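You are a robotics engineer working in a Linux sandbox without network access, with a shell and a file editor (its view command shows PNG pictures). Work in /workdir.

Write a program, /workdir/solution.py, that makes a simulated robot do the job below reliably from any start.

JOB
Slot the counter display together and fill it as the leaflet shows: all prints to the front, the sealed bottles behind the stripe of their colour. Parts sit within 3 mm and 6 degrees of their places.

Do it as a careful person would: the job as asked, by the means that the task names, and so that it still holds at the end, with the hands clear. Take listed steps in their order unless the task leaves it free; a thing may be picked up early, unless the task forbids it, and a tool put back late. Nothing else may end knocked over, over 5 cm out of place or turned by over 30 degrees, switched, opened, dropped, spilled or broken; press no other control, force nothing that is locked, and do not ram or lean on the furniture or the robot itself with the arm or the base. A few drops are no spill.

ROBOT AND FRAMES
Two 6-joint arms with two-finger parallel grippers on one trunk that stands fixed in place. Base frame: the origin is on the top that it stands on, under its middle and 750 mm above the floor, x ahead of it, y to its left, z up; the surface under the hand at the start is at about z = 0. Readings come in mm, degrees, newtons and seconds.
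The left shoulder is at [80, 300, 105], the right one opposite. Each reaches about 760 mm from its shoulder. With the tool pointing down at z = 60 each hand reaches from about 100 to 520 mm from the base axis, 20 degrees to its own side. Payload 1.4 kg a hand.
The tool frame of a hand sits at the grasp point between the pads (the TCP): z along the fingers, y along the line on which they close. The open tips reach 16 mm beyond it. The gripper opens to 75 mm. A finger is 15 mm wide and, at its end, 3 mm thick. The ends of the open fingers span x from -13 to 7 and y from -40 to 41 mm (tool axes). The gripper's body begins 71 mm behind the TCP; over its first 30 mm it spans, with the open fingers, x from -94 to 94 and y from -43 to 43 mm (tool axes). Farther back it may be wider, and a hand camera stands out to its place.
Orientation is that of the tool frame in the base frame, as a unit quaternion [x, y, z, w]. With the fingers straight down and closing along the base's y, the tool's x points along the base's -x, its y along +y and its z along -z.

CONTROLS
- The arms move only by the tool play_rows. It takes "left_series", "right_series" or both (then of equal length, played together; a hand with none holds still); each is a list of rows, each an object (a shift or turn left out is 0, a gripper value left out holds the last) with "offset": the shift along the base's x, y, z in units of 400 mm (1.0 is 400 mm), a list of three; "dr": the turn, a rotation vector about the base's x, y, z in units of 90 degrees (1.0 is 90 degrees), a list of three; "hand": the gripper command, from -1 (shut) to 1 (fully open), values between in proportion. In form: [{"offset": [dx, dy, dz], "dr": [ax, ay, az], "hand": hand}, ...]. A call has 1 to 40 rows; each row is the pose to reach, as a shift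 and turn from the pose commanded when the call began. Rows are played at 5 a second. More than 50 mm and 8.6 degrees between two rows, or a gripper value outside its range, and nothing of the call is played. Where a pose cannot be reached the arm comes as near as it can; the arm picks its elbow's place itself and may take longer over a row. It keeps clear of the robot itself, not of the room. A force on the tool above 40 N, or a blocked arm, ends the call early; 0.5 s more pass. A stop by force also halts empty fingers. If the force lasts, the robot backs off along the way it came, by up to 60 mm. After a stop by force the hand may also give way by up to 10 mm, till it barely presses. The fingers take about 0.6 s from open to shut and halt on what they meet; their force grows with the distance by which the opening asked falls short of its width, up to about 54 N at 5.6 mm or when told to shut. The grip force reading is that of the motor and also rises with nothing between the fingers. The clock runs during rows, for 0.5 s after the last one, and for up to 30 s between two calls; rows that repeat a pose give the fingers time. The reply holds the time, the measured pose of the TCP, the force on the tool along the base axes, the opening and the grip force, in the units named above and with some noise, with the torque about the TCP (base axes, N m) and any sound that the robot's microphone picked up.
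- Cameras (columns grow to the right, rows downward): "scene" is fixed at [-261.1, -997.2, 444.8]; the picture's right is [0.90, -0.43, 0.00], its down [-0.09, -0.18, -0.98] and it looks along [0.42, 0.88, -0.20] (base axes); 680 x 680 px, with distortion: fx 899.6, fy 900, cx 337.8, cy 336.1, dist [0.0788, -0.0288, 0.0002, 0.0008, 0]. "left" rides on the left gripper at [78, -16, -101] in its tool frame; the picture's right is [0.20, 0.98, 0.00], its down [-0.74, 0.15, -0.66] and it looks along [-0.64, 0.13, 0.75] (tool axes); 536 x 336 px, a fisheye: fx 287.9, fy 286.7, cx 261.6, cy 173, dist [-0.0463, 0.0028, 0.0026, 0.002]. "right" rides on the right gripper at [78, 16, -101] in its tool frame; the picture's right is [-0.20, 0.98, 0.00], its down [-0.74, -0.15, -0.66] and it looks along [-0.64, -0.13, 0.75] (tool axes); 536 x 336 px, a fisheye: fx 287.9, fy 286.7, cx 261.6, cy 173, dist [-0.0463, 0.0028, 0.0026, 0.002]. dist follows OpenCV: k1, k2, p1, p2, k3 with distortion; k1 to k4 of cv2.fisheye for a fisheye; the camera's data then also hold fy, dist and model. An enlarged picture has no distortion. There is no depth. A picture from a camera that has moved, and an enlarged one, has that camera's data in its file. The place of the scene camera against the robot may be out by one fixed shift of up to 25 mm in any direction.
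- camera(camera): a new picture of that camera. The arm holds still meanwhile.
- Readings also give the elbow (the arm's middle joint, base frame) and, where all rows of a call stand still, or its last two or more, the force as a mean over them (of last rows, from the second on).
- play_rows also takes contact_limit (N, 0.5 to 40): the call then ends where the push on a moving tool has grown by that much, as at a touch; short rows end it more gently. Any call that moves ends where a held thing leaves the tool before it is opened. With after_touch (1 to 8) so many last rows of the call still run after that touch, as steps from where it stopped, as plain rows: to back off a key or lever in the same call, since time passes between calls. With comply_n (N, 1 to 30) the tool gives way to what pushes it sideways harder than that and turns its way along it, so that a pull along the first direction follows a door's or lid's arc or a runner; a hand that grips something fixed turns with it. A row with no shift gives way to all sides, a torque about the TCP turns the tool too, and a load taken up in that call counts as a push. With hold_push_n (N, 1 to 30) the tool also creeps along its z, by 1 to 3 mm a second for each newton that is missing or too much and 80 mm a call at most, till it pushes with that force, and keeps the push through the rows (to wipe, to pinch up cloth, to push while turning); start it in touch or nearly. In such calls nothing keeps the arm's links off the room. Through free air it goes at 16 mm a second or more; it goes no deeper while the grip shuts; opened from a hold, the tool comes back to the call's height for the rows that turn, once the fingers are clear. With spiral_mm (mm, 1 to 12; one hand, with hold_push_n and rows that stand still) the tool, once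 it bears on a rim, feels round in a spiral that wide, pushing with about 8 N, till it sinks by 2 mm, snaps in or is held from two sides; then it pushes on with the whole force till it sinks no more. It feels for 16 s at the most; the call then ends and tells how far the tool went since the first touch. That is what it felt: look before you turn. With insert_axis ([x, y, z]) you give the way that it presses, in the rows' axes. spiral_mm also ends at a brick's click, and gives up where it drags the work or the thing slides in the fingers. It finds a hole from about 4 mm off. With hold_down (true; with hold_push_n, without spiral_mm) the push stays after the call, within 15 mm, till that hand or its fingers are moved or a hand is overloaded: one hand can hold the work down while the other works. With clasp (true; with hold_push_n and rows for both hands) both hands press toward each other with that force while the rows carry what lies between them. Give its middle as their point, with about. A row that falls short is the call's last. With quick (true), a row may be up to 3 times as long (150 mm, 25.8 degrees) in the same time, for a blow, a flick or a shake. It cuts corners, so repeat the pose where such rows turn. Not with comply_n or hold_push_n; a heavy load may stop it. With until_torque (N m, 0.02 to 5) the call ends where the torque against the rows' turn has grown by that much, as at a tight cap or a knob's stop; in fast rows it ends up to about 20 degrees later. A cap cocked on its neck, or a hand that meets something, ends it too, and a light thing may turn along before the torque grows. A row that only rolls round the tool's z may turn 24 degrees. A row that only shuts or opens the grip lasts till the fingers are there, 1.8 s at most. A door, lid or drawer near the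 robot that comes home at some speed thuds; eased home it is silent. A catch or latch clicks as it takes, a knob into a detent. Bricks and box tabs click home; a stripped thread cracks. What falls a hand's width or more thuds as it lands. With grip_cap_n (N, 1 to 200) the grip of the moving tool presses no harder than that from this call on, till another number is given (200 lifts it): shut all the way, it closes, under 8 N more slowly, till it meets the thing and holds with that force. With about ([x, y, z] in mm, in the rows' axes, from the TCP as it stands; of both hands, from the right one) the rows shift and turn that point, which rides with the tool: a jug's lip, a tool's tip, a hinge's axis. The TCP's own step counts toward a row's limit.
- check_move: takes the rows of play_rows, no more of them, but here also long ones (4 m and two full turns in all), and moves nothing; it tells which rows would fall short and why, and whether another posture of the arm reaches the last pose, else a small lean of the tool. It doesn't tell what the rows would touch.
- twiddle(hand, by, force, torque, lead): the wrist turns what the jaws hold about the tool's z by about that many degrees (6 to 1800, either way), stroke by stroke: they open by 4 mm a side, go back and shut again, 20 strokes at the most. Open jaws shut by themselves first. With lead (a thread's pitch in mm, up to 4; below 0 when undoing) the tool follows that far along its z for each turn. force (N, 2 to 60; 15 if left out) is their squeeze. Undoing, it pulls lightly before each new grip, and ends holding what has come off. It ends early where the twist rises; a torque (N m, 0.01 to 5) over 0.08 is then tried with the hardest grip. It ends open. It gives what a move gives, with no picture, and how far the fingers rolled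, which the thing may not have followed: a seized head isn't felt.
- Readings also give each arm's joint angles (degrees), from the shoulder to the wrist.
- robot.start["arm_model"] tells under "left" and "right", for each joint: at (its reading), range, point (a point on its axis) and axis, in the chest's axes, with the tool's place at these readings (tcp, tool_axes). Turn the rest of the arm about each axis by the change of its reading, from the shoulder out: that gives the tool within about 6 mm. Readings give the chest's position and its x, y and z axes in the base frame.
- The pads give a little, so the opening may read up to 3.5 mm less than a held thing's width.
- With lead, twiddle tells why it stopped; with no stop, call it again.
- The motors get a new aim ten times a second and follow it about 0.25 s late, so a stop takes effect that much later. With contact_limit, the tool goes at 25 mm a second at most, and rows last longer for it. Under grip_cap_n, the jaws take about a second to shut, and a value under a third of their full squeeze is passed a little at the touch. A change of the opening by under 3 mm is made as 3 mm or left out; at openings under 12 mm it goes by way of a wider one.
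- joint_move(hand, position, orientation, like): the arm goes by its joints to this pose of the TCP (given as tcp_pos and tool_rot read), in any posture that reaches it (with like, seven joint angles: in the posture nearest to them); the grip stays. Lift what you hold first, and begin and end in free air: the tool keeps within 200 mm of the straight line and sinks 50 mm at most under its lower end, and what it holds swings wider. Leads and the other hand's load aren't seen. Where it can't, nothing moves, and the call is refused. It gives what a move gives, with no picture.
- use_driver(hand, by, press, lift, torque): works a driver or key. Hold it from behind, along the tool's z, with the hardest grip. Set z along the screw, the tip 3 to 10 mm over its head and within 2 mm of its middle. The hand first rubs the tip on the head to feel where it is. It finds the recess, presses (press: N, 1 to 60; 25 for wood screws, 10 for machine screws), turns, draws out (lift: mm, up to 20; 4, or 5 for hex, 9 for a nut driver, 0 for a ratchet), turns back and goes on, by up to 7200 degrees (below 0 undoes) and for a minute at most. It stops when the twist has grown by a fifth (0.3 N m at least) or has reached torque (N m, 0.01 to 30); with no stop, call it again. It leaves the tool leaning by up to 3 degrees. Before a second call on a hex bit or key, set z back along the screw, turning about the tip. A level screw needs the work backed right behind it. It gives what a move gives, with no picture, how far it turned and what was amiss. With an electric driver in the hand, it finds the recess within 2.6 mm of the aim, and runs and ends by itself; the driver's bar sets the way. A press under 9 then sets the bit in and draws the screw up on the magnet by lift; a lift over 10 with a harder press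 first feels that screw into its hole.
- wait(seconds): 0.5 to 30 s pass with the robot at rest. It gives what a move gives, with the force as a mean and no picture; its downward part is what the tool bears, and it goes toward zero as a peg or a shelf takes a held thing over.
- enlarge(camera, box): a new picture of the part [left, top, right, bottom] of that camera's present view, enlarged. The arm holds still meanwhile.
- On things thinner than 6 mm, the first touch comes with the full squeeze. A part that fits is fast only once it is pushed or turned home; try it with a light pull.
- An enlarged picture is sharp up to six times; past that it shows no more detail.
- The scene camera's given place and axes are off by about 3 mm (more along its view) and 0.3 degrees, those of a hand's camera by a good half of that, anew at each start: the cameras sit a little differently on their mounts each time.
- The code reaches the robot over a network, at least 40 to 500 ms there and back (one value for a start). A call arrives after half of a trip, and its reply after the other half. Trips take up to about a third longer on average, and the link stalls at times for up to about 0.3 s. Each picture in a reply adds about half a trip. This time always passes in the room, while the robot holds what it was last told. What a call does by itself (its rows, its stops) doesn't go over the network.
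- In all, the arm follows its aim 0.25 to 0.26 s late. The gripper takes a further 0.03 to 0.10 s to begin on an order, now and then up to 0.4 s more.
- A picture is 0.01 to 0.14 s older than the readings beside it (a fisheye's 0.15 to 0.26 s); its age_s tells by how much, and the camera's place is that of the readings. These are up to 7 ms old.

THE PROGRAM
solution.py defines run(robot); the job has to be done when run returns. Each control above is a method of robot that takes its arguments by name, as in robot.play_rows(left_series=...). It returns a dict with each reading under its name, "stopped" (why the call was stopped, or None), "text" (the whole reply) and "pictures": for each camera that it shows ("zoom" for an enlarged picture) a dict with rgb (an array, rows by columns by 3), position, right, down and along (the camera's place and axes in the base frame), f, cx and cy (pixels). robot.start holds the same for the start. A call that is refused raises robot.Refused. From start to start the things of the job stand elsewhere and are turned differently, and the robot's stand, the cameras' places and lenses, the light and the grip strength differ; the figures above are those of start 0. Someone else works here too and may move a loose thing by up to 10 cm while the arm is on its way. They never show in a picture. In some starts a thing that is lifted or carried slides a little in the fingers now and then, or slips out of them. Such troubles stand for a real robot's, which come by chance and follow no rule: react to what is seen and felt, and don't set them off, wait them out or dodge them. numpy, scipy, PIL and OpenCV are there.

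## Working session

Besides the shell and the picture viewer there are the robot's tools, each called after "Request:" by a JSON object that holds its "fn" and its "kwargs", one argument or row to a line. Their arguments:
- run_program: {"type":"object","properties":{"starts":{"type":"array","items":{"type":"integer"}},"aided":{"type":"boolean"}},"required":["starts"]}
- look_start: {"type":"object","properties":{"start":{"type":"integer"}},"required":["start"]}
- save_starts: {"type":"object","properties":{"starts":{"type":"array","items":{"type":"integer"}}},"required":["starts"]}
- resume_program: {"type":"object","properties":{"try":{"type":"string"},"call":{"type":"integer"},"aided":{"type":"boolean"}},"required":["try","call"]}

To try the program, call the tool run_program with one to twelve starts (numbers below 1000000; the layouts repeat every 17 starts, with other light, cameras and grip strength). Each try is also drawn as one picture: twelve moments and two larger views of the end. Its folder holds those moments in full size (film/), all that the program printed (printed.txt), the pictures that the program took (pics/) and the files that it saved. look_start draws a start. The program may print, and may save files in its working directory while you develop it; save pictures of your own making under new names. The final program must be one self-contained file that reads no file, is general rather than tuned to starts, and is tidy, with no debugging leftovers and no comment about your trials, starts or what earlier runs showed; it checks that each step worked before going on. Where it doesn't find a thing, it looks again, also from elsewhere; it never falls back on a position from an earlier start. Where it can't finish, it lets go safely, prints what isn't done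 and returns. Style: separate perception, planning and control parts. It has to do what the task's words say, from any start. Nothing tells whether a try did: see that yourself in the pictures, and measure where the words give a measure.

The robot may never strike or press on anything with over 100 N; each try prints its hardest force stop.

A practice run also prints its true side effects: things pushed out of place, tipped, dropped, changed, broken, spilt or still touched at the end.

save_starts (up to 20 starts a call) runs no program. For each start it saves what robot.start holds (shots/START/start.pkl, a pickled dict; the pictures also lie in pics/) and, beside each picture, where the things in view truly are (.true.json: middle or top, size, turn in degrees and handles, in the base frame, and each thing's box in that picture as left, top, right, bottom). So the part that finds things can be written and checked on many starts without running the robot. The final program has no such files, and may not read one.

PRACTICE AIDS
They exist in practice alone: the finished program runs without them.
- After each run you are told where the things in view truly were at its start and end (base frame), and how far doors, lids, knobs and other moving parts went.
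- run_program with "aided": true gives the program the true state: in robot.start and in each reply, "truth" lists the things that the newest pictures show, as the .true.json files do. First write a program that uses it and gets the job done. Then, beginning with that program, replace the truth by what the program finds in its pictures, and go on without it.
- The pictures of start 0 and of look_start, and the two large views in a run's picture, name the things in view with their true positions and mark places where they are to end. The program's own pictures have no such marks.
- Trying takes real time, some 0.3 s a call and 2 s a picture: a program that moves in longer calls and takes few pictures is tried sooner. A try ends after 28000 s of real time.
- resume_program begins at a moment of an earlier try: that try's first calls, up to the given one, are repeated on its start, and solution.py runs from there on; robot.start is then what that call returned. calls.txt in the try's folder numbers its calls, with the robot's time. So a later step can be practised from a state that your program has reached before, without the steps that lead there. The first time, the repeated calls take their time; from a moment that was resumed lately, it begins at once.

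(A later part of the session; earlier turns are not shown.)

```bash
cd /workdir && cp -r src bak/src_025 && wc -l src/*.py && cat src/1_geom.py src/2_things.py
```

```text
  164 src/1_geom.py
  184 src/2_things.py
   64 src/3_view.py
  194 src/4_edges.py
   77 src/4b_bottles.py
  169 src/5_scene.py
  113 src/6a_kin.py
   96 src/6b_plans.py
  181 src/7_arm.py
  384 src/8_job.py
 1626 total
"""Slots the counter display together and fills it, following its leaflet.

The file has four parts: geometry and the shapes of the things, perception, planning, and control.
Lengths are in mm and angles in degrees. A pose is a 4 x 4 matrix.
"""
from collections import namedtuple
from copy import copy
from functools import partial

import cv2
import numpy as np
from scipy.optimize import least_squares
from scipy.spatial import ConvexHull
from scipy.spatial.transform import Rotation

# ======================================================================================
# Geometry
# ======================================================================================

X, Y, Z = np.eye(3)


def pose(rotation=None, position=(0, 0, 0)):
    matrix = np.eye(4)
    if rotation is not None:
        matrix[:3, :3] = rotation
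    matrix[:3, 3] = position
    return matrix


def shift(x=0.0, y=0.0, z=0.0):
    return pose(None, (x, y, z))


def turn(vector):
    """Rotation matrix of a rotation vector in degrees."""
    return cv2.Rodrigues(np.radians(np.asarray(vector, float)))[0]


def turn_vector(rotation):
    return np.degrees(Rotation.from_matrix(rotation).as_rotvec())


def flat_pose(x, y, yaw, z=0.0):
    return pose(turn(Z * yaw), (x, y, z))


def yaw_of(matrix):
    return np.degrees(np.arctan2(matrix[1, 0], matrix[0, 0]))


def inverse(matrix):
    return pose(matrix[:3, :3].T, -matrix[:3, :3].T @ matrix[:3, 3])


def apply(matrix, points):
    return np.asarray(points, float) @ matrix[:3, :3].T + matrix[:3, 3]


def small_pose(six):
    return pose(turn(six[3:]), six[:3])


def six_of(matrix):
    return np.r_[matrix[:3, 3], turn_vector(matrix[:3, :3])]


def difference(goal, now):
    """Shift and turn, along the outer frame's axes, that lead from one pose to another."""
    return np.r_[goal[:3, 3] - now[:3, 3], turn_vector(goal[:3, :3] @ now[:3, :3].T)]


def moved(matrix, six):
    return pose(turn(six[3:]) @ matrix[:3, :3], matrix[:3, 3] + six[:3])


def unit(vectors):
    vectors = np.asarray(vectors, float)
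    return vectors / np.maximum(np.linalg.norm(vectors, axis=-1, keepdims=True), 1e-9)


def wrap(angle, period=360.0):
    return (angle + period / 2) % period - period / 2


def tool_pose(position, yaw=0.0, lean=0.0):
    """Fingers down, then leaned so that they point toward the heading yaw."""
    return pose(turn(Z * yaw) @ turn(-Y * lean) @ np.diag([-1.0, 1.0, -1.0]), position)


class Solid:
    """A convex solid with rounded edges: its face planes, and its edges with the faces that meet there."""

    def __init__(self, corners, colour, radius=0.0):
        self.corners = np.asarray(corners, float)
        self.colour, self.radius = colour, radius
        planes = ConvexHull(self.corners).equations
        self.planes = planes[np.sort(np.unique(planes.round(4) + 0.0, axis=0, return_index=True)[1])]
        on_plane = np.abs(self.corners @ self.planes[:, :3].T + self.planes[:, 3]) < 1e-4
        self.edges = []
        for i in range(len(self.planes)):
            for j in range(i):
                ends = self.corners[on_plane[:, i] & on_plane[:, j]]
                if len(ends) == 2:
                    self.edges.append((ends[0], ends[1], self.planes[i, :3], self.planes[j, :3]))


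def box(xs, ys, zs, colour, radius=0.0):
    return Solid([(x, y, z) for x in xs for y in ys for z in zs], colour, radius)


class Shape:
    """A rigid group of solids, with points spread along their edges."""

    by_tint = False      # whether its outline is told by colour alone, whatever the brightness behind it

    def __init__(self, solids, spacing=3.0):
        self.solids = solids
        faces = max(len(solid.planes) for solid in solids)
        self.planes = np.array([np.resize(solid.planes, (faces, 4)) for solid in solids], np.float32)
        self.colours = np.array([solid.colour for solid in solids], float)
        self.corners = np.vstack([solid.corners for solid in solids])
        self.middle = (self.corners.min(axis=0) + self.corners.max(axis=0)) / 2
        self.extent = np.linalg.norm(self.corners - self.middle, axis=1).max()
        rows = []
        for index, solid in enumerate(solids):
            for start, end, normal_a, normal_b in solid.edges:
                length = np.linalg.norm(end - start)
                margin = min(solid.radius + 0.7, 0.4 * length)
                count = max(2, round((length - 2 * margin) / spacing))
                for along in np.linspace(margin, length - margin, count):
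                    tangent = (end - start) / length
                    rows.append(np.r_[start + along * tangent, tangent, normal_a, normal_b, solid.radius, index])
        rows = np.array(rows)
        self.points, self.tangents = rows[:, 0:3], rows[:, 3:6]
        self.normals_a, self.normals_b = rows[:, 6:9], rows[:, 9:12]
        self.radii, self.owners = rows[:, 12], rows[:, 13].astype(int)

    def cast(self, origin, directions):
        """For each ray: the distance to the first solid met (inf if none), that solid, and the face's normal."""
        normals = self.planes[..., :3]
        height = normals @ origin.astype(np.float32) + self.planes[..., 3]
        slope = (directions.astype(np.float32) @ normals.reshape(-1, 3).T).reshape(-1, *height.shape)
        slope[np.abs(slope) < 1e-7] = 1e-7
        reach = -height / slope
        entries = np.where(slope < 0, reach, -np.inf)
        entry, leave = entries.max(axis=2), np.where(slope > 0, reach, np.inf).min(axis=2)
        entry = np.where((entry < leave) & (entry > 0), entry, np.inf)
        solid = entry.argmin(axis=1)
        rays = np.arange(len(directions))
        return entry[rays, solid], solid, normals[solid, entries[rays, solid].argmax(axis=1)]

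    def outline(self, eye):
        """The edge points that face the eye, moved onto the rounding; with the side on which each looks outward."""
        sight = unit(eye - self.points)
        facing_a, facing_b = np.sum(sight * self.normals_a, 1), np.sum(sight * self.normals_b, 1)
        middle = self.normals_a + self.normals_b
        axis = self.points - middle * (self.radii / (1 + np.sum(self.normals_a * self.normals_b, 1)))[:, None]
        across = unit(np.cross(self.tangents, sight))
        across *= np.where(np.sum(across * middle, 1) < 0, -1, 1)[:, None]
        crease = np.minimum(facing_a, facing_b) > 0.03
        points = axis + self.radii[:, None] * np.where(crease[:, None], unit(middle), across)
        return points, across, crease, np.maximum(facing_a, facing_b) > 0.03



# ======================================================================================
# The things of the job
# ======================================================================================

TABLE, WHITE, PLATE, GRIPPER = (60, 38, 20), (190, 195, 190), (40, 45, 52), (35, 35, 38)
KRAFT, TEAL, RACK, RAIL = (135, 110, 75), (20, 85, 90), (115, 85, 62), (75, 55, 38)
YELLOW, GREEN, PINK, PAPER = (170, 145, 20), (35, 115, 70), (140, 70, 115), (170, 172, 175)
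LIQUID = (123, 113, 65)
BOTTLE_COLOURS = {"lemon": ((145, 121, 35), (116, 106, 77)),      # the label's bands, and the sprayer
                  "mint": ((66, 138, 95), (81, 115, 104)),
                  "rose": ((128, 72, 100), (112, 84, 104))}
PRINTS = {"lemon": "06711110864443056433457036322363085333840",    # the word's ink, 0 to 9, every 3 degrees round the label
          "mint": "00000039443445802830853335701149211000000",
          "rose": "00001852247304632236402643453067333310000"}

FLOOR, TILE_TOP, POST_TOP = 12.0, 20.0, 52.0     # heights on the display's base
PITCH = 45.0                                     # from one bottle's cell to the next
RACK_FLOOR = 8.0
ON_TABLE = (4, 4, 4, 1, 1, 1)
BOTTLE_HEIGHT, LABEL_RADIUS = 120.5, 19.35


class Thing:
    """A rigid thing that is carried by another, by a hand, or (carrier None) by the room.

    home is where it is expected on its carrier, play how far it may be from there (three shifts and three
    turns along its own axes), and offset where it was last seen.
    """

    def __init__(self, name, shape):
        self.name, self.shape = name, shape
        self.put(None, np.eye(4), ON_TABLE)

    def put(self, carrier, home, play):
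        self.carrier, self.home, self.offset, self.play = carrier, home, home, np.array(play, float)

    @property
    def pose(self):
        return self.offset if self.carrier is None else self.carrier.pose @ self.offset


class Gripper(Thing):
    """A hand, in the tool's frame. The boards that are seen in it show where the plane between its pads truly lies."""

    def __init__(self):
        super().__init__("gripper", None)
        self.planes = []

    @property
    def pads(self):
        """The pose of that plane in the tool's frame."""
        return small_pose(np.median(self.planes, axis=0)) if self.planes else np.eye(4)

    def note_plane(self, held):
        normal = held[:3, 1]
        self.planes.append((0, held[:3, 3] @ normal, 0, np.degrees(normal[2]), 0, -np.degrees(normal[0])))

    def flatten(self, held):
        """The nearest pose, in the tool's frame, at which a board lies flat between the pads."""
        held = inverse(self.pads) @ held
        squared = turn(np.degrees(np.cross(held[:3, 1], Y * np.sign(held[1, 1])))) @ held[:3, :3]
        return self.pads @ pose(squared, held[:3, 3] * (1, 0, 1))


class Board(Thing):
    """A board of the kit. Its x runs along it, its y through it and its z up from the middle of its foot."""

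    squeeze = 200
    slides = [pose(turn(Y * angle), (x, 0, z)) for x, angle in ((0, 0), (-8, 0), (8, 0), (-6, 9), (6, -9)) for z in (0, -10)]

    def __init__(self, name, solids, slot, seat, sag=0.0):
        super().__init__(name, Shape(solids, 2.0))
        self.length, self.thickness, self.height = np.ptp(self.shape.corners, axis=0)
        self.foot = np.array([-X, X]) * self.length / 2
        self.in_rack = pose(turn(Y * sag) @ turn(Z * -90), (slot_x(slot), 0, RACK_FLOOR))
        self.seat = flat_pose(*seat, FLOOR)


class Round(Shape):
    """A bottle's shape about its z, with the rings and flanks at which its colour changes."""

    def __init__(self, band, cap):
        def drum(profile, colour):
            angles = np.radians(np.arange(0, 360, 36))
            return Solid([(r * np.cos(a), r * np.sin(a), z) for r, z in profile for a in angles], colour)

        def tint(colour):
            return np.subtract(colour, np.mean(colour))

        super().__init__([drum(((21, 0), (21, 62)), LIQUID), drum(((21, 62), (12, 74)), LIQUID),
                          drum(((12.5, 74), (11, BOTTLE_HEIGHT)), cap)], 50.0)
        to_liquid = tint(LIQUID) - tint(band)
        self.rings = [(LABEL_RADIUS, 21.9, (3, 65), -to_liquid, 0.4), (LABEL_RADIUS, 25.05, (3, 65), -tint(band), 1),
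                      (LABEL_RADIUS, 43.9, (3, 65), tint(band), 1), (LABEL_RADIUS, 53.3, (3, 65), to_liquid, 0.6),
                      (9.2, 75.7, (5, 65), tint(cap) - tint(LIQUID), 0.4), (6.55, 115.9, (95, 175), -tint(cap), 1)]
        self.flanks = [(LABEL_RADIUS, (45, 53), -tint(band), 0.6), (LABEL_RADIUS, (26, 43), -np.array(PAPER), 0.4),
                       (10.7, (80, 92), -tint(cap), 0.5), (6.9, (102, 115), -tint(cap), 0.8)]


class Bottle(Thing):
    """A sealed bottle. Its z runs up from the middle of its foot, and its prints face along its x, both ways."""

    squeeze, thickness = 35, 19.5      # it is held by its clear cover
    slides = [pose(turn(Y * angle), (-2 * angle, 0, z)) for angle in (0, -6, 6) for z in (0, -10)]

    def __init__(self, kind):
        super().__init__(kind + " bottle", Round(*BOTTLE_COLOURS[kind]))
        self.kind, self.seat = kind, None
        self.foot = np.array([-X, X]) * LABEL_RADIUS


def slot_x(slot):
    return -119.0 + 34.0 * slot


def base_shape():
    solids = [box((-82, 62), (-85, 85), (0, FLOOR), PLATE, 2.0)]
    for x in (-PITCH / 2, PITCH / 2):
        for y in (-PITCH, 0, PITCH):
            solids.append(box((x - 20.55, x + 20.55), (y - 20.55, y + 20.55), (FLOOR, TILE_TOP), WHITE, 1.1))
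    pillars = (((37.45, 43.1), (60, 65.6)), ((42.4, 53.5), (64.85, 76.05)),
               ((37.45, 42.4), (70.45, 76.05)), ((47.95, 53.5), (60, 64.85)))
    for a in (-1, 1):
        for b in (-1, 1):
            solids += [box(a * np.array(xs), b * np.array(ys), (FLOOR, POST_TOP), WHITE, 1.0) for xs, ys in pillars]
        solids.append(box((-71 + 1.4 * a, -71 + 7.6 * a), (-31, 31), (FLOOR, TILE_TOP), WHITE, 1.0))
        solids.append(box((-74, -68), (26 * a, 32 * a), (FLOOR, TILE_TOP), WHITE, 1.0))
    return Shape(solids, 2.5)


def rack_shape():
    solids = [box((-135.3, 135.3), (-72.1, 72.1), (0, RACK_FLOOR), RACK, 1.3)]
    for slot, thickness in enumerate((2, 3, 3, 3, 4, 4, 4, 4)):
        for a in (-1, 1):
            xs = slot_x(slot) + a * (thickness / 2 + np.array([0.3, 6.6]))
            solids.append(box(xs, (-34.8, 34.8), (RACK_FLOOR, 19.5 if slot < 4 else 26), RAIL, 1.3))
    return Shape(solids, 4.0)


def kit():
    """The boards by their names, each with its slot in the rack and its seat (x, y, yaw) on the base."""
    def sheet(outline, thickness, colour):
        return Solid([(x, y, z) for x, z in outline for y in (-thickness / 2, thickness / 2)], colour)

    def plain(xs, zs, thickness, colour):
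        return sheet([(x, z) for x in xs for z in zs], thickness, colour)

    def label(xs, zs, colour):
        return box(xs, (-2.05, -1.9), zs, colour)

    side = [sheet([(-42, 0), (42, 0), (42, 85), (-42, 52.3)], 4, TEAL)]
    short = [plain((-43, 43), (25, 50), 3, KRAFT)] + [plain((1.9 * a, 43 * a), (0, 25), 3, KRAFT) for a in (-1, 1)]
    long = [plain((-65.5, 65.5), (0, 25), 3, KRAFT),
            sheet([(a * x, z) for a in (-1, 1) for x, z in ((20.6, 25), (20.6, 47.6), (18.2, 50))], 3, KRAFT)]
    for a in (-1, 1):
        wing = ((24.4, 25), (24.4, 47.6), (26.8, 50), (65.5, 50), (65.5, 25))
        long.append(sheet([(a * x, z) for x, z in wing], 3, KRAFT))
    front = [plain((-64.5, 64.5), (0, 52), 4, TEAL)]
    front += [label((x, x + 39.4), (8.6, 48.7), colour) for x, colour in ((-59.1, YELLOW), (-19.7, GREEN), (19.7, PINK))]
    sign = [plain((-64.5, 64.5), (0, 185), 4, TEAL),
            label((-58.7, 58.7), (141.3, 182.3), PAPER), label((-58.7, 58.7), (134, 141.3), YELLOW)]
    boards = [Board("left side board", side, 5, (0, 68, 0)),
              Board("right side board", side, 6, (0, -68, 0)),
              Board("long divider", long, 3, (0, 0, -90)),
              Board("left short divider", short, 2, (0, PITCH / 2, 0), -3),
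              Board("right short divider", short, 1, (0, -PITCH / 2, 0), -3),
              Board("front board", front, 4, (-45.5, 0, -90)),
              Board("sign", sign, 7, (45.5, 0, -90), 2),
              Board("price ticket", [plain((-25, 25), (0, 32), 2, YELLOW)], 0, (-71, 0, -90), 2)]
    boards[-1].shape.by_tint = True
    return {board.name: board for board in boards}


def gripper_shape(opening, margin=2.5):
    """Fingers and body in the tool's frame, a little larger than they are."""
    solids = [box((-94, 32), (-45, 45), (-101, -66), GRIPPER)]
    for a in (-1, 1):
        inner = max(opening / 2 - margin, 0)
        tip = [(x, a * y, 16 + margin) for x in (-8 - margin, 7.5 + margin) for y in (inner, opening / 2 + 3 + margin)]
        root = [(x, a * y, -68) for x in (-90, 14 + margin) for y in (inner, opening / 2 + 25 + margin)]
        solids.append(Solid(tip + root, GRIPPER))
    return Shape(solids, 8.0)
```

```bash
cd /workdir && cat src/3_view.py src/4_edges.py
```

```text
# ======================================================================================
# Perception
# ======================================================================================

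class View:
    """One picture with its lens. Points are given in the camera's frame: right, down, along."""

    def __init__(self, picture):
        self.rgb = np.asarray(picture["rgb"], np.float32)
        self.height, self.width = self.rgb.shape[:2]
        self.focal = np.array([picture["f"], picture.get("fy", picture["f"])], float)
        self.centre = np.array([picture["cx"], picture["cy"]], float)
        self.model = picture.get("model") if "dist" in picture else None
        self.dist = np.asarray(picture.get("dist", ()), float)
        axes = np.column_stack([picture["right"], picture["down"], picture["along"]])
        self.read_pose = pose(Rotation.from_matrix(axes).as_matrix(), picture["position"])
        self.pose = self.read_pose
        self.smooth = cv2.GaussianBlur(self.rgb, (0, 0), 0.7)

    def project(self, points):
        x, y, z = np.moveaxis(np.asarray(points, float), -1, 0)
        if self.model == "fisheye":
            radius = np.maximum(np.hypot(x, y), 1e-9)
            angle = np.arctan2(radius, z)
            bent = np.minimum(angle, 1.3) ** 2
            scale = angle * (1 + bent * np.polyval(self.dist[::-1], bent)) / radius
            x, y = x * scale, y * scale
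        else:
            z = np.maximum(z, 1e-3)
            x, y = x / z, y / z
            if self.model is not None:
                k1, k2, p1, p2, k3 = self.dist
                r2 = np.minimum(x * x + y * y, 2.0)
                scale = 1 + r2 * (k1 + r2 * (k2 + r2 * k3))
                x, y = (x * scale + 2 * p1 * x * y + p2 * (r2 + 2 * x * x),
                        y * scale + p1 * (r2 + 2 * y * y) + 2 * p2 * x * y)
        return np.stack([x, y], -1) * self.focal + self.centre

    def shows(self, points):
        pixels = self.project(points)
        return (points[..., 2] > 20) & np.all((pixels >= 3) & (pixels <= (self.width - 4, self.height - 4)), axis=-1)

    def sample(self, pixels, image=None):
        """Colours at an array (rows, columns, 2) of pixel places."""
        pixels = np.clip(pixels, -10, 5000).astype(np.float32)
        return cv2.remap(self.smooth if image is None else image, pixels[..., 0], pixels[..., 1],
                         cv2.INTER_LINEAR, borderMode=cv2.BORDER_REPLICATE)

    def find_steps(self, pixels, normals, colours, either_way, reach):
        """Along each normal: where, near the pixel, the picture gains most of the colour; and how much."""
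        if len(pixels) == 0:
            return np.zeros(0), np.zeros(0)
        offsets = np.arange(-np.ceil(reach) - 1, np.ceil(reach) + 1.1, 0.5)
        line = pixels[:, None] + offsets[None, :, None] * normals[:, None]
        along = (normals[:, ::-1] * (-1, 1))[:, None]
        profile = sum(self.sample(line + k * along) for k in (-1.2, 0.0, 1.2)) / 3
        rise = np.einsum("nsc,nc->ns", profile[:, 2:] - profile[:, :-2], colours)
        rise = np.where(either_way[:, None], np.abs(rise), rise)
        before, top, after, offsets = rise[:, :-2], rise[:, 1:-1], rise[:, 2:], offsets[2:-2]
        peaks = np.where((top >= before) & (top > after), top, 0)
        best = np.arange(len(pixels)), np.argmax(peaks * np.exp(-0.7 * (offsets / reach) ** 2), axis=1)
        bend = np.maximum(2 * top[best] - before[best] - after[best], 1e-6)
        return offsets[best[1]] + np.clip(0.25 * (after[best] - before[best]) / bend, -0.25, 0.25), peaks[best]


class Edges:
    """Edge points of a shape, paired with the places where a picture shows them."""

    def __init__(self, view, shape, placed, scenery, reach):
        """Looks within reach pixels of where the edges are expected, with the shape so placed before the camera."""
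        self.view = view
        expect = round_edges if isinstance(shape, Round) else sharp_edges
        points, tangents, outward, contrast, either_way, trust = expect(view, shape, placed, scenery)
        seen = apply(placed, points)
        pixels = view.project(seen)
        step = view.project(apply(placed, points + 0.2 * tangents)) - pixels
        length = np.linalg.norm(step, axis=1) / 0.2 * np.linalg.norm(seen, axis=1) / view.focal[0]
        normals = unit(step)[:, ::-1] * (-1, 1)
        normals *= np.sign(np.sum((view.project(apply(placed, points + 0.2 * outward)) - pixels) * normals, 1))[:, None]
        keep = length > 0.1

        self.points, self.normals = points[keep], normals[keep]
        self.trust = (trust * np.minimum(length, 1.0) ** 0.5)[keep]
        place, strength = view.find_steps(pixels[keep], self.normals, unit(contrast[keep]), either_way[keep], reach)
        self.pixels = pixels[keep] + place[:, None] * self.normals
        self.weights = self.trust * np.clip((strength - 2) / 8, 0, 1)

    def errors(self, placed):
        """How far, in pixels, each point misses its edge."""
        return np.sum((self.view.project(apply(placed, self.points)) - self.pixels) * self.normals, 1)

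    def equations(self, placed, scale):
        """Normal equations for a small move of the shape along its own axes; errors beyond scale count little."""
        errors = self.errors(placed)
        slope = np.column_stack([self.errors(placed @ shift(*axis * 0.01)) - errors for axis in (X, Y, Z)]) / 0.01
        slope = np.hstack([slope, np.radians(np.cross(self.points, slope))])
        weight = (self.weights / (1 + (errors / scale) ** 2) / (2 * scale)) ** 2
        return slope.T @ (slope * weight[:, None]), slope.T @ (weight * errors)

    def tally(self, placed, within):
        """How much of the expected edges the picture shows in their places, and how much was expected."""
        good = (np.abs(self.errors(placed)) < within) & (self.weights > 0)
        return np.sum(good * self.trust ** 2), np.sum(self.trust ** 2)


def sharp_edges(view, shape, placed, scenery):
    """The edge points of flat-faced solids that should show.

    With each come its tangent, its outer side, the colour gained toward that side, whether the colour may as well
    be lost, and how far to trust it.
    """
    points, across, crease, faces_eye = shape.outline(inverse(placed)[:3, 3])
    index = np.flatnonzero(faces_eye & view.shows(apply(placed, points)))
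    seen = apply(placed, points[index])
    gap = (0.5 * shape.radii[index, None] + 0.5) * across[index] @ placed[:3, :3].T
    inside, outside = trace(unit(seen - gap), scenery), trace(unit(seen + gap), scenery)
    own = shape.planes[shape.owners[index]]
    keep = np.ones(len(index), bool)
    for side, (depth, _, _) in zip((-1, 1), (inside, outside)):
        met = apply(inverse(placed), unit(seen + side * gap) * np.minimum(depth, 1e4)[:, None])
        on_own = np.max(np.einsum("nfk,nk->nf", own[..., :3], met) + own[..., 3], axis=1) < 0.2
        keep &= (depth > np.linalg.norm(seen, axis=1) - 4) | on_own
    alike = np.abs(outside[1] - inside[1]).max(axis=1) < 1
    contrast = np.where(alike[:, None], inside[1], outside[1] * outside[2][:, None] - inside[1] * inside[2][:, None])
    contrast -= contrast.mean(axis=1, keepdims=True) * (shape.by_tint & ~alike[:, None])
    keep &= np.where(alike, crease[index] | (inside[2] != outside[2]), np.linalg.norm(contrast, axis=1) > 15)
    index, alike = index[keep], alike[keep]
    return points[index], shape.tangents[index], across[index], contrast[keep], alike, np.where(alike, 0.35, 1.0)


def round_edges(view, shape, placed, scenery):
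    """The same for a round thing: its rings and flanks."""
    eye = inverse(placed)[:3, 3]
    bearing, rows = np.arctan2(eye[1], eye[0]), []

    def add(radius, height, angle, flank, contrast, trust):
        out = np.array([np.cos(bearing + angle), np.sin(bearing + angle), 0])
        around = np.cross(Z, out)
        tangent, outward = (Z, out) if flank else (around, Z if abs(angle) < np.radians(80) else out)
        rows.append(np.r_[radius * out + height * Z, tangent, outward, contrast, trust])

    for radius, height, (first, last), contrast, trust in shape.rings:
        for angle in np.radians(np.linspace(first, last, round((last - first) * radius / 130))):
            for side in (-1, 1):
                add(radius, height, side * angle, False, contrast, trust)
    for radius, (low, high), contrast, trust in shape.flanks:
        for height in np.arange(low, high, 2.5):
            for side in (-1, 1):
                add(radius, height, side * np.arccos(min(radius / np.hypot(*eye[:2]), 1)), True, contrast, trust)
    rows = np.array(rows)
    rows = rows[in_sight(view, apply(placed, rows[:, :3]), [item for item in scenery if item[1] is not placed])]
    return rows[:, 0:3], rows[:, 3:6], rows[:, 6:9], rows[:, 9:12], np.zeros(len(rows), bool), rows[:, 12]


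def in_sight(view, points, scenery):
    """Which points lie in the picture with nothing in front of them."""
    return view.shows(points) & (trace(unit(points), scenery)[0] > np.linalg.norm(points, axis=1) - 4)


def trace(directions, scenery):
    """Distance, expected colour and shade along rays from the camera, among (shape, pose) pairs."""
    distance = np.full(len(directions), np.inf)
    colour, shade = np.tile(np.array(TABLE, float), (len(directions), 1)), np.ones(len(directions))
    for shape, placed in scenery:
        origin, rays = inverse(placed)[:3, 3], directions @ placed[:3, :3]
        near = np.flatnonzero(np.linalg.norm(np.cross(shape.middle - origin, rays), axis=1) < shape.extent)
        if len(near):
            reach, solid, normal = shape.cast(origin, rays[near])
            nearer = reach < distance[near]
            near = near[nearer]
            distance[near], colour[near] = reach[nearer], shape.colours[solid[nearer]]
            shade[near] = np.where(normal[nearer, 2] > 0.5, 1.0, 0.7)
    return distance, colour, shade


def fit(view, things, others, reaches):
    """Moves the things, within their play, till their edges lie on the picture's; others only hide them.

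    Reaches are in degrees of view. Returns the agreement: the share of their edges that the picture shows in place.
    """
    eye = inverse(view.pose)
    placed = {thing: eye @ thing.pose for thing in things}
    fixed = [(other.shape, eye @ other.pose) for other in others]
    index = {thing: slice(6 * k, 6 * k + 6) for k, thing in enumerate(things)}

    def frame(thing):
        if thing.carrier in placed:
            return placed[thing.carrier]
        return eye if thing.carrier is None else eye @ thing.carrier.pose

    for reach in reaches:
        reach = max(np.radians(reach) * view.focal[0], 2.0)
        scenery = fixed + [(thing.shape, placed[thing]) for thing in things]
        edges = {thing: Edges(view, thing.shape, placed[thing], scenery, reach) for thing in things}
        for _ in range(3):
            normal, right = np.zeros((6 * len(things),) * 2), np.zeros(6 * len(things))
            for thing in things:
                own = index[thing]
                matrix, vector = edges[thing].equations(placed[thing], max(0.5, reach / 3.5))
                slope = np.zeros((6, len(right)))
                slope[:, own] = np.eye(6)
                if thing.carrier in placed:
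                    slope[:, index[thing.carrier]] = -carried_motion(thing.home)
                slope /= thing.play[:, None]
                stray = six_of(inverse(frame(thing) @ thing.home) @ placed[thing]) / thing.play
                normal += slope.T @ slope
                right += slope.T @ stray
                normal[own, own] += matrix
                right[own] += vector
            step = -np.linalg.solve(normal, right)
            placed = {thing: placed[thing] @ small_pose(step[index[thing]]) for thing in things}
    for thing in things:
        thing.offset = inverse(frame(thing)) @ placed[thing]
    within = max(0.8, np.radians(0.1) * view.focal[0])
    good, expected = np.sum([edges[thing].tally(placed[thing], within) for thing in things], axis=0)
    return good / (expected + 3)


def carried_motion(offset):
    """The matrix that turns a small move of a carrier into that of a thing at this offset on it."""
    back = offset[:3, :3].T
    matrix = np.zeros((6, 6))
    matrix[:3, :3] = matrix[3:, 3:] = back
    matrix[:3, 3:] = back @ np.radians(np.cross(np.eye(3), offset[:3, 3])).T
    return matrix


def search(view, things, others, xs, ys, yaws):
    """Finds where on the table the first thing, with those that it carries, looks most like the picture."""
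    eye, root = inverse(view.pose), things[0]
    parts = [(thing.shape, inverse(root.pose) @ thing.pose) for thing in things]
    hiding = [(other.shape, eye @ other.pose) for other in others]
    low, high = root.shape.corners.min(axis=0) - 12, root.shape.corners.max(axis=0) + 12
    spacing = np.sqrt(np.prod((high - low)[:2]) / 1400)
    ground = np.mgrid[low[0]:high[0]:spacing, low[1]:high[1]:spacing, 0:1].reshape(3, -1).T
    ground[:, :2] += np.random.default_rng(0).uniform(-0.5, 0.5, (len(ground), 2)) * spacing

    def best_near(x, y, yaw, span, step):
        placed = eye @ flat_pose(x, y, yaw)
        points = apply(placed, ground)
        rays = unit(points)
        depth, colour, shade = trace(rays, [(shape, placed @ offset) for shape, offset in parts])
        points = np.where(np.isfinite(depth)[:, None], rays * np.minimum(depth, 1e4)[:, None], points)
        shown = np.isinf(trace(rays, hiding)[0]) & view.shows(points)
        if shown.mean() < 0.3:
            return -1.0, x, y, yaw
        moves = np.mgrid[-span:span + 0.1:step, -span:span + 0.1:step, 0:1].reshape(3, -1).T
        found = np.sqrt(view.sample(view.project(points[shown] + (moves @ eye[:3, :3].T)[:, None])))
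        wanted = np.sqrt(colour * shade[:, None])[shown]
        found = unit((found - found.mean(axis=1, keepdims=True)).reshape(len(moves), -1))
        scores = found @ unit((wanted - wanted.mean(axis=0)).ravel()) * min(1.0, shown.mean() / 0.6) ** 0.5
        return (scores.max(), *(moves[scores.argmax(), :2] + (x, y)), yaw)

    coarse = sorted((best_near(x, y, yaw, 20, 8) for x in np.arange(xs[0] + 20, xs[1] + 20, 48)
                     for y in np.arange(ys[0] + 20, ys[1] + 20, 48) for yaw in yaws), reverse=True)
    score, x, y, yaw = max(best_near(x, y, yaw + more, 6, 2) for _, x, y, yaw in coarse[:4] for more in range(-6, 7, 2))
    return flat_pose(x, y, yaw), score
```

```bash
cd /workdir && cat src/4b_bottles.py src/5_scene.py
```

```text
def hues(colours):
    """Two numbers for a colour whatever its brightness: red against green, and yellow against blue."""
    colours = np.asarray(colours, np.float32)
    return colours @ np.float32([[1, 0.5], [-1, 0.5], [0, -1]]) / (colours.mean(axis=-1, keepdims=True) + 3)


def bottle_likeness(view, white, places):
    """For each kind: how much the picture looks like such a bottle standing at each place. And how much of it shows."""
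    toward = unit((view.pose[:3, 3] - places) * (1, 1, 0))[:, None]
    eye, picture = inverse(view.pose), hues(view.smooth * np.float32(150 / white))
    hidden = np.zeros(picture.shape[:2], np.uint8)
    for solid in view.hand.shape.solids:
        corners = apply(eye @ view.hand.pose, solid.corners)
        points = np.linspace(corners[:, None] + 0 * corners, corners[None] + 0 * corners[:, None], 6).reshape(-1, 3)
        cv2.fillConvexPoly(hidden, cv2.convexHull(view.project(points[points[:, 2] > 5]).astype(np.int32)), 1)

    def sight(radius, heights, angles):
        angle, height = np.reshape(np.meshgrid(np.radians(angles), heights), (2, -1, 1))
        points = places[:, None] + radius * (np.cos(angle) * toward + np.sin(angle) * np.cross(Z, toward)) + height * Z
        points = apply(eye, points)
        pixels = view.project(points)
        return view.sample(pixels, picture), view.shows(points) & (view.sample(pixels, hidden) == 0)

    def match(part, colour, spread):
        return np.mean(part[1] * np.exp(-0.5 * np.sum((part[0] - hues(colour)) ** 2, axis=-1) / spread ** 2), axis=1)

    button, collar = sight(6.5, (102, 109, 115), (-50, 0, 50, 180)), sight(10.5, (79, 85, 91), (-45, 0, 45))
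    band, paper = sight(LABEL_RADIUS, (47, 51), (-50, -25, 0, 25, 50)), sight(LABEL_RADIUS, (30, 39), (-50, -25, 0, 25, 50))
    body = sight(18, (60,), (-70, -35, 0, 35, 70))
    shown = np.mean([part[1].mean(axis=1) for part in (button, collar, band, paper)], axis=0)
    plain = match(paper, (100, 100, 100), 0.12) * (0.5 + 0.5 * match(body, LIQUID, 0.25))
    likeness = {}
    for kind, (stripe, cap) in BOTTLE_COLOURS.items():
        sprayer = (match(button, cap, 0.11) + match(collar, cap, 0.13)) / 2
        likeness[kind] = 0.4 * sprayer + 0.6 * (sprayer * match(band, stripe, 0.18) * plain) ** (1 / 2)
    return likeness, shown


def spot_bottles(views, white, xs, ys):
    """Places (score, kind, x, y) where the pictures show a standing bottle, the likeliest first."""
    grid = np.mgrid[xs[0]:xs[1]:2.5, ys[0]:ys[1]:2.5, 2:3][..., 0]
    places = grid.reshape(3, -1).T
    found = [bottle_likeness(view, white, places) for view in views]
    shown = np.maximum(sum(shown for _, shown in found), 0.5 + 0.35 * len(views))
    peaks = []
    for kind in BOTTLE_COLOURS:
        score = (sum(likeness[kind] for likeness, _ in found) / shown).reshape(grid.shape[1:]).astype(np.float32)
        score = cv2.GaussianBlur(score, (0, 0), 0.7)
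        for i, j in np.argwhere((score == cv2.dilate(score, np.ones((9, 9)))) & (score > 0.12)):
            peaks.append((score[i, j], kind, *grid[:2, i, j]))
    spots = []
    for peak in sorted(peaks, reverse=True):
        if all(np.hypot(peak[2] - x, peak[3] - y) > 34 for _, _, x, y in spots):
            spots.append(peak)
    return spots


def read_print(view, bottle, others):
    """By how much a bottle is to be turned about its axis for its word to lie on the picture's; and the misfit."""
    placed = inverse(view.pose) @ bottle.pose
    eye = inverse(placed)[:3, 3]
    angles = np.degrees(np.arctan2(eye[1], eye[0])) + np.arange(-58, 59.0)
    around = LABEL_RADIUS * np.stack([np.cos(np.radians(angles)), np.sin(np.radians(angles)), 0 * angles], -1)
    points = apply(placed, around + np.arange(26, 42, 0.5)[:, None, None] * Z)
    shown = in_sight(view, points[-8], [(other.shape, inverse(view.pose) @ other.pose) for other in others])
    if shown.sum() < 60:
        return 0.0, 1.0
    light = view.sample(view.project(points), view.rgb).mean(axis=-1)
    paper = cv2.blur(cv2.dilate(np.percentile(light, 90, axis=0)[None], np.ones((1, 9))), (15, 1))[0]
    ink = (1 - light[-15:].mean(axis=0) / (paper + 1))[shown]
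    word = np.array(list(PRINTS[bottle.kind]), float) * 0.8 / 9
    turns = np.arange(-90, 90, 0.5)
    wanted = np.interp(wrap(angles[shown] - turns[:, None], 180), np.arange(-60.5, 60, 3), word)
    misfit = np.var(wanted - ink, axis=1) + 0.3 * np.mean(wanted + 0.05 - ink, axis=1) ** 2
    return turns[misfit.argmin()], misfit.min() / misfit[np.abs(wrap(turns - turns[misfit.argmin()], 180)) > 8].min()


FINE, COARSE = (1.2, 0.7, 0.4, 0.25, 0.2), (3.0, 2.2, 1.5, 1.0, 0.7, 0.4, 0.25, 0.2)
IN_RACK, STANDING = (2, 0.3, 0.1, 1.5, 0.1, 0.3), (5, 5, 2, 0.5, 0.5, 1)
JUST_TAKEN, LET_GO, ROUGHLY = (4, 4, 1, 2, 2, 1), (1.5, 0.7, 1.5, 2, 1.5, 0.7), (20, 20, 20, 5, 5, 5)
WORK_AREA = (170, 460), (-80, 420), (-28, -14, 0, 14, 28)

# The play of a held part, its play if it has slid in the fingers, and how much better a slide has to agree.
Hold = namedtuple("Hold", "play slid margin")
BOARD_HOLD = Hold((1, 0.1, 1, 0.2, 0.7, 0.2), (5, 0.1, 5, 0.2, 2, 0.2), 0.03)
FIRST_HOLD = Hold((1, 0.4, 1, 0.5, 0.7, 0.5), (5, 0.4, 5, 0.5, 2, 0.5), 0.03)
TICKET_HOLD = BOARD_HOLD._replace(margin=0.15)
SIGN_HOLD = Hold((1.5, 1.5, 1.5, 0.3, 0.5, 0.5), (6, 3, 6, 0.5, 2, 1), 0.1)
BOTTLE_HOLD = Hold((1.5, 1.5, 0.7, 0.7, 0.7, 1), (6, 1.5, 6, 2, 6, 2), 0.12)


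def carry_along(part, was, now):
    """Moves a part on its carrier so that it stands against the pose now as it did against the pose was."""
    part.offset = inverse(part.carrier.pose) @ now @ inverse(was) @ part.pose


class Scene:
    """The things of the job, each where it was last seen."""

    def __init__(self, hands):
        self.base, self.rack, self.boards = Thing("base", base_shape()), Thing("rack", rack_shape()), kit()
        self.bottles, self.hands = [], hands
        self.white, self.stripes = np.array(WHITE, float), {}
        for board in self.boards.values():
            board.put(self.rack, board.in_rack, IN_RACK)

    def parts(self):
        return list(self.boards.values()) + self.bottles

    def on(self, carrier):
        """A thing and the parts that it carries."""
        return [carrier] + [part for part in self.parts() if part.carrier is carrier]

    def frame(self):
        """The base and the boards on it."""
        return [thing for thing in self.on(self.base) if not isinstance(thing, Bottle)]

    def update(self, view, things, reaches=FINE):
        """Fits the things to a picture. Returns how well they agree with it."""
        others = [thing for thing in self.hands + [self.base, self.rack] + self.parts() if thing not in things]
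        for thing in things:
            if thing.carrier is None:
                thing.home = thing.offset
        return fit(view, things, others, reaches)

    def best_of(self, view, thing, guesses, play, reaches=FINE):
        """Fits a thing, with what it carries, from each guess of its offset. Keeps the best fit and returns its agreement."""
        things, fits = self.on(thing), []
        before = [each.offset for each in things]
        for guess in guesses:
            for each, offset in zip(things, before):
                each.offset = offset
            thing.put(thing.carrier, guess, play)
            fits.append((self.update(view, things, reaches), [each.offset for each in things]))
        agreement, offsets = max(fits, key=lambda pair: pair[0])
        for each, offset in zip(things, offsets):
            each.offset = offset
        thing.home = thing.offset
        return agreement

    def follow(self, view, part, hold, reaches):
        """Fits a held part to a picture, and tries whether it has slid in the fingers. Returns the agreement."""
        start = part.offset
        stayed = self.best_of(view, part, [start], part.play, reaches)
        offset, enough = part.offset, max(stayed + hold.margin, 0.35)
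        slid = self.best_of(view, part, [start], hold.slid, COARSE) if enough < 0.95 else 0
        if slid < enough and stayed < 0.25:
            slid = self.best_of(view, part, [start @ slide for slide in part.slides], hold.slid, COARSE)
        part.put(part.carrier, offset if slid < enough else part.offset, hold.play)
        return stayed if slid < enough else slid

    def follow_board(self, view, board, reaches):
        """The same for a board in the hand that looks, where it lies flat between the pads."""
        hand = board.carrier
        hold = FIRST_HOLD if len(hand.planes) < 3 else BOARD_HOLD if board.length > 60 else TICKET_HOLD
        board.put(hand, hand.flatten(board.offset), hold.play)
        if self.follow(view, board, hold, reaches) > 0.6 and reaches is FINE:
            hand.note_plane(board.offset)

    def find_sign(self, view):
        """Finds the sign in the other hand, which is known only roughly against the one that looks."""
        sign = self.boards["sign"]
        guesses = [sign.offset @ shift(*by * axis) for axis in (X, Y, Z) for by in (-5, 5)]
        self.best_of(view, sign, guesses, (8, 8, 8, 2, 2, 2), COARSE)
        sign.play = np.array(SIGN_HOLD.play)

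    def find(self, view, root, near=False):
        """Searches a picture for the base or the rack: all over, or near its place. Returns whether it was found."""
        before = root.offset
        area = (*(before[:2, 3:] + (-48, 48)), yaw_of(before) + np.array([-6, 6])) if near else WORK_AREA
        guess, score = search(view, self.on(root), [view.hand], *area)
        guesses = [guess] * int(score > 0.3) + [before] * near
        found = bool(guesses) and self.best_of(view, root, guesses, ROUGHLY, COARSE) > 0.42
        root.put(None, root.offset if found else before, ON_TABLE)
        return found

    def sight(self, view, root, roughly):
        """The pose of the base or the rack before the camera, if the picture shows it near its place."""
        before = root.offset
        found = not roughly and self.best_of(view, root, [before], ON_TABLE) > 0.5
        if not found:
            root.offset = before
            found = self.find(view, root, near=True)
        seen = inverse(view.pose) @ root.pose
        root.put(None, before, ON_TABLE)
        return seen if found else None

    def note_stripes(self, view):
        """Reads which kind of bottle belongs behind each stripe of the front board. Returns whether that was plain."""
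        placed = inverse(view.pose) @ self.boards["front board"].pose
        spots = np.mgrid[-39.4:40:39.4, -14:15:4, -2:-1, 12:46:4]
        points = np.stack([spots[0] + spots[1], spots[2], spots[3]], -1).reshape(3, -1, 3)
        seen = np.median(hues(view.sample(view.project(apply(placed, points))) * 150 / self.white), axis=1)
        bands = hues([band for band, _ in BOTTLE_COLOURS.values()])
        kinds = [list(BOTTLE_COLOURS)[k] for k in np.argmax(unit(seen) @ unit(bands).T, axis=1)]
        self.stripes = dict(zip((PITCH, 0, -PITCH), kinds))
        return len(set(kinds)) == 3 and np.linalg.norm(seen, axis=1).min() > 0.15

    def note_lean(self, view, ticket):
        """Finds by how much the ticket leans to the front: its outline has to cover what is yellow. Returns that lean."""
        eye = inverse(view.pose)
        seat = eye @ self.base.pose @ ticket.seat
        points = apply(seat, np.mgrid[-26:26:2.0, -9:9:0.15, ticket.height:ticket.height + 1].reshape(3, -1).T)
        points = points[view.shows(points)]
        behind = trace(unit(points), [(thing.shape, eye @ thing.pose) for thing in self.hands + [self.base]])[0]
        free = np.isfinite(behind) & (behind > np.linalg.norm(points, axis=1))
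        yellow = hues(view.sample(view.project(points)[None])[0] * 150 / self.white)[:, 1] > 0.35

        def match(lean, foot):
            covered = trace(unit(points), [(ticket.shape, seat @ shift(y=foot) @ pose(turn(X * lean)))])[0] < behind
            return np.sum((covered == yellow)[free])

        _, lean, foot = max((match(lean, foot), lean, foot) for lean in np.arange(-12, 12.1, 0.5)
                            for foot in 0.05 * lean + np.array([-0.4, 0, 0.4]))
        ticket.offset = ticket.seat @ shift(y=foot) @ pose(turn(X * lean))
        return lean

    def note_white(self, view):
        """Takes the colour of white things in this light from the base's tiles."""
        tiles = [(x, y, TILE_TOP) for x in (-30, -15, 15, 30) for y in (-PITCH, 0, PITCH)]
        pixels = view.project(apply(inverse(view.pose) @ self.base.pose, tiles))
        self.white = np.median(view.sample(pixels[None])[0], axis=0)

    def loose_spots(self, views, xs, ys):
        """Places (score, kind, x, y) outside the display where bottles seem to stand."""
        spots = spot_bottles(views, self.white, xs, ys)
        return [spot for spot in spots if np.abs(apply(inverse(self.base.pose), (*spot[2:], 0))).max() > 95]

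    def note_bottles(self, views):
        """Replaces the bottles outside the display with those that the pictures show."""
        self.bottles[:] = [bottle for bottle in self.bottles if bottle.carrier is not None]
        x, y = self.base.pose[:2, 3]
        for score, kind, *place in self.loose_spots(views, (x - 180, x + 280), (y - 30, y + 400)):
            if score > 0.18 and sum(bottle.kind == kind for bottle in self.bottles) < 2:
                self.bottles.append(Bottle(kind))
                self.bottles[-1].put(None, flat_pose(*place, 0, 3), STANDING)

    def note_print(self, view, bottle):
        """Turns a bottle about its axis as its print shows. Returns whether the print could be read."""
        others = [thing for thing in self.hands + self.parts() if thing is not bottle]
        by, doubt = read_print(view, bottle, others)
        if doubt < 0.65:
            bottle.home, bottle.offset = bottle.home @ flat_pose(0, 0, by), bottle.offset @ flat_pose(0, 0, by)
        return doubt < 0.65
```

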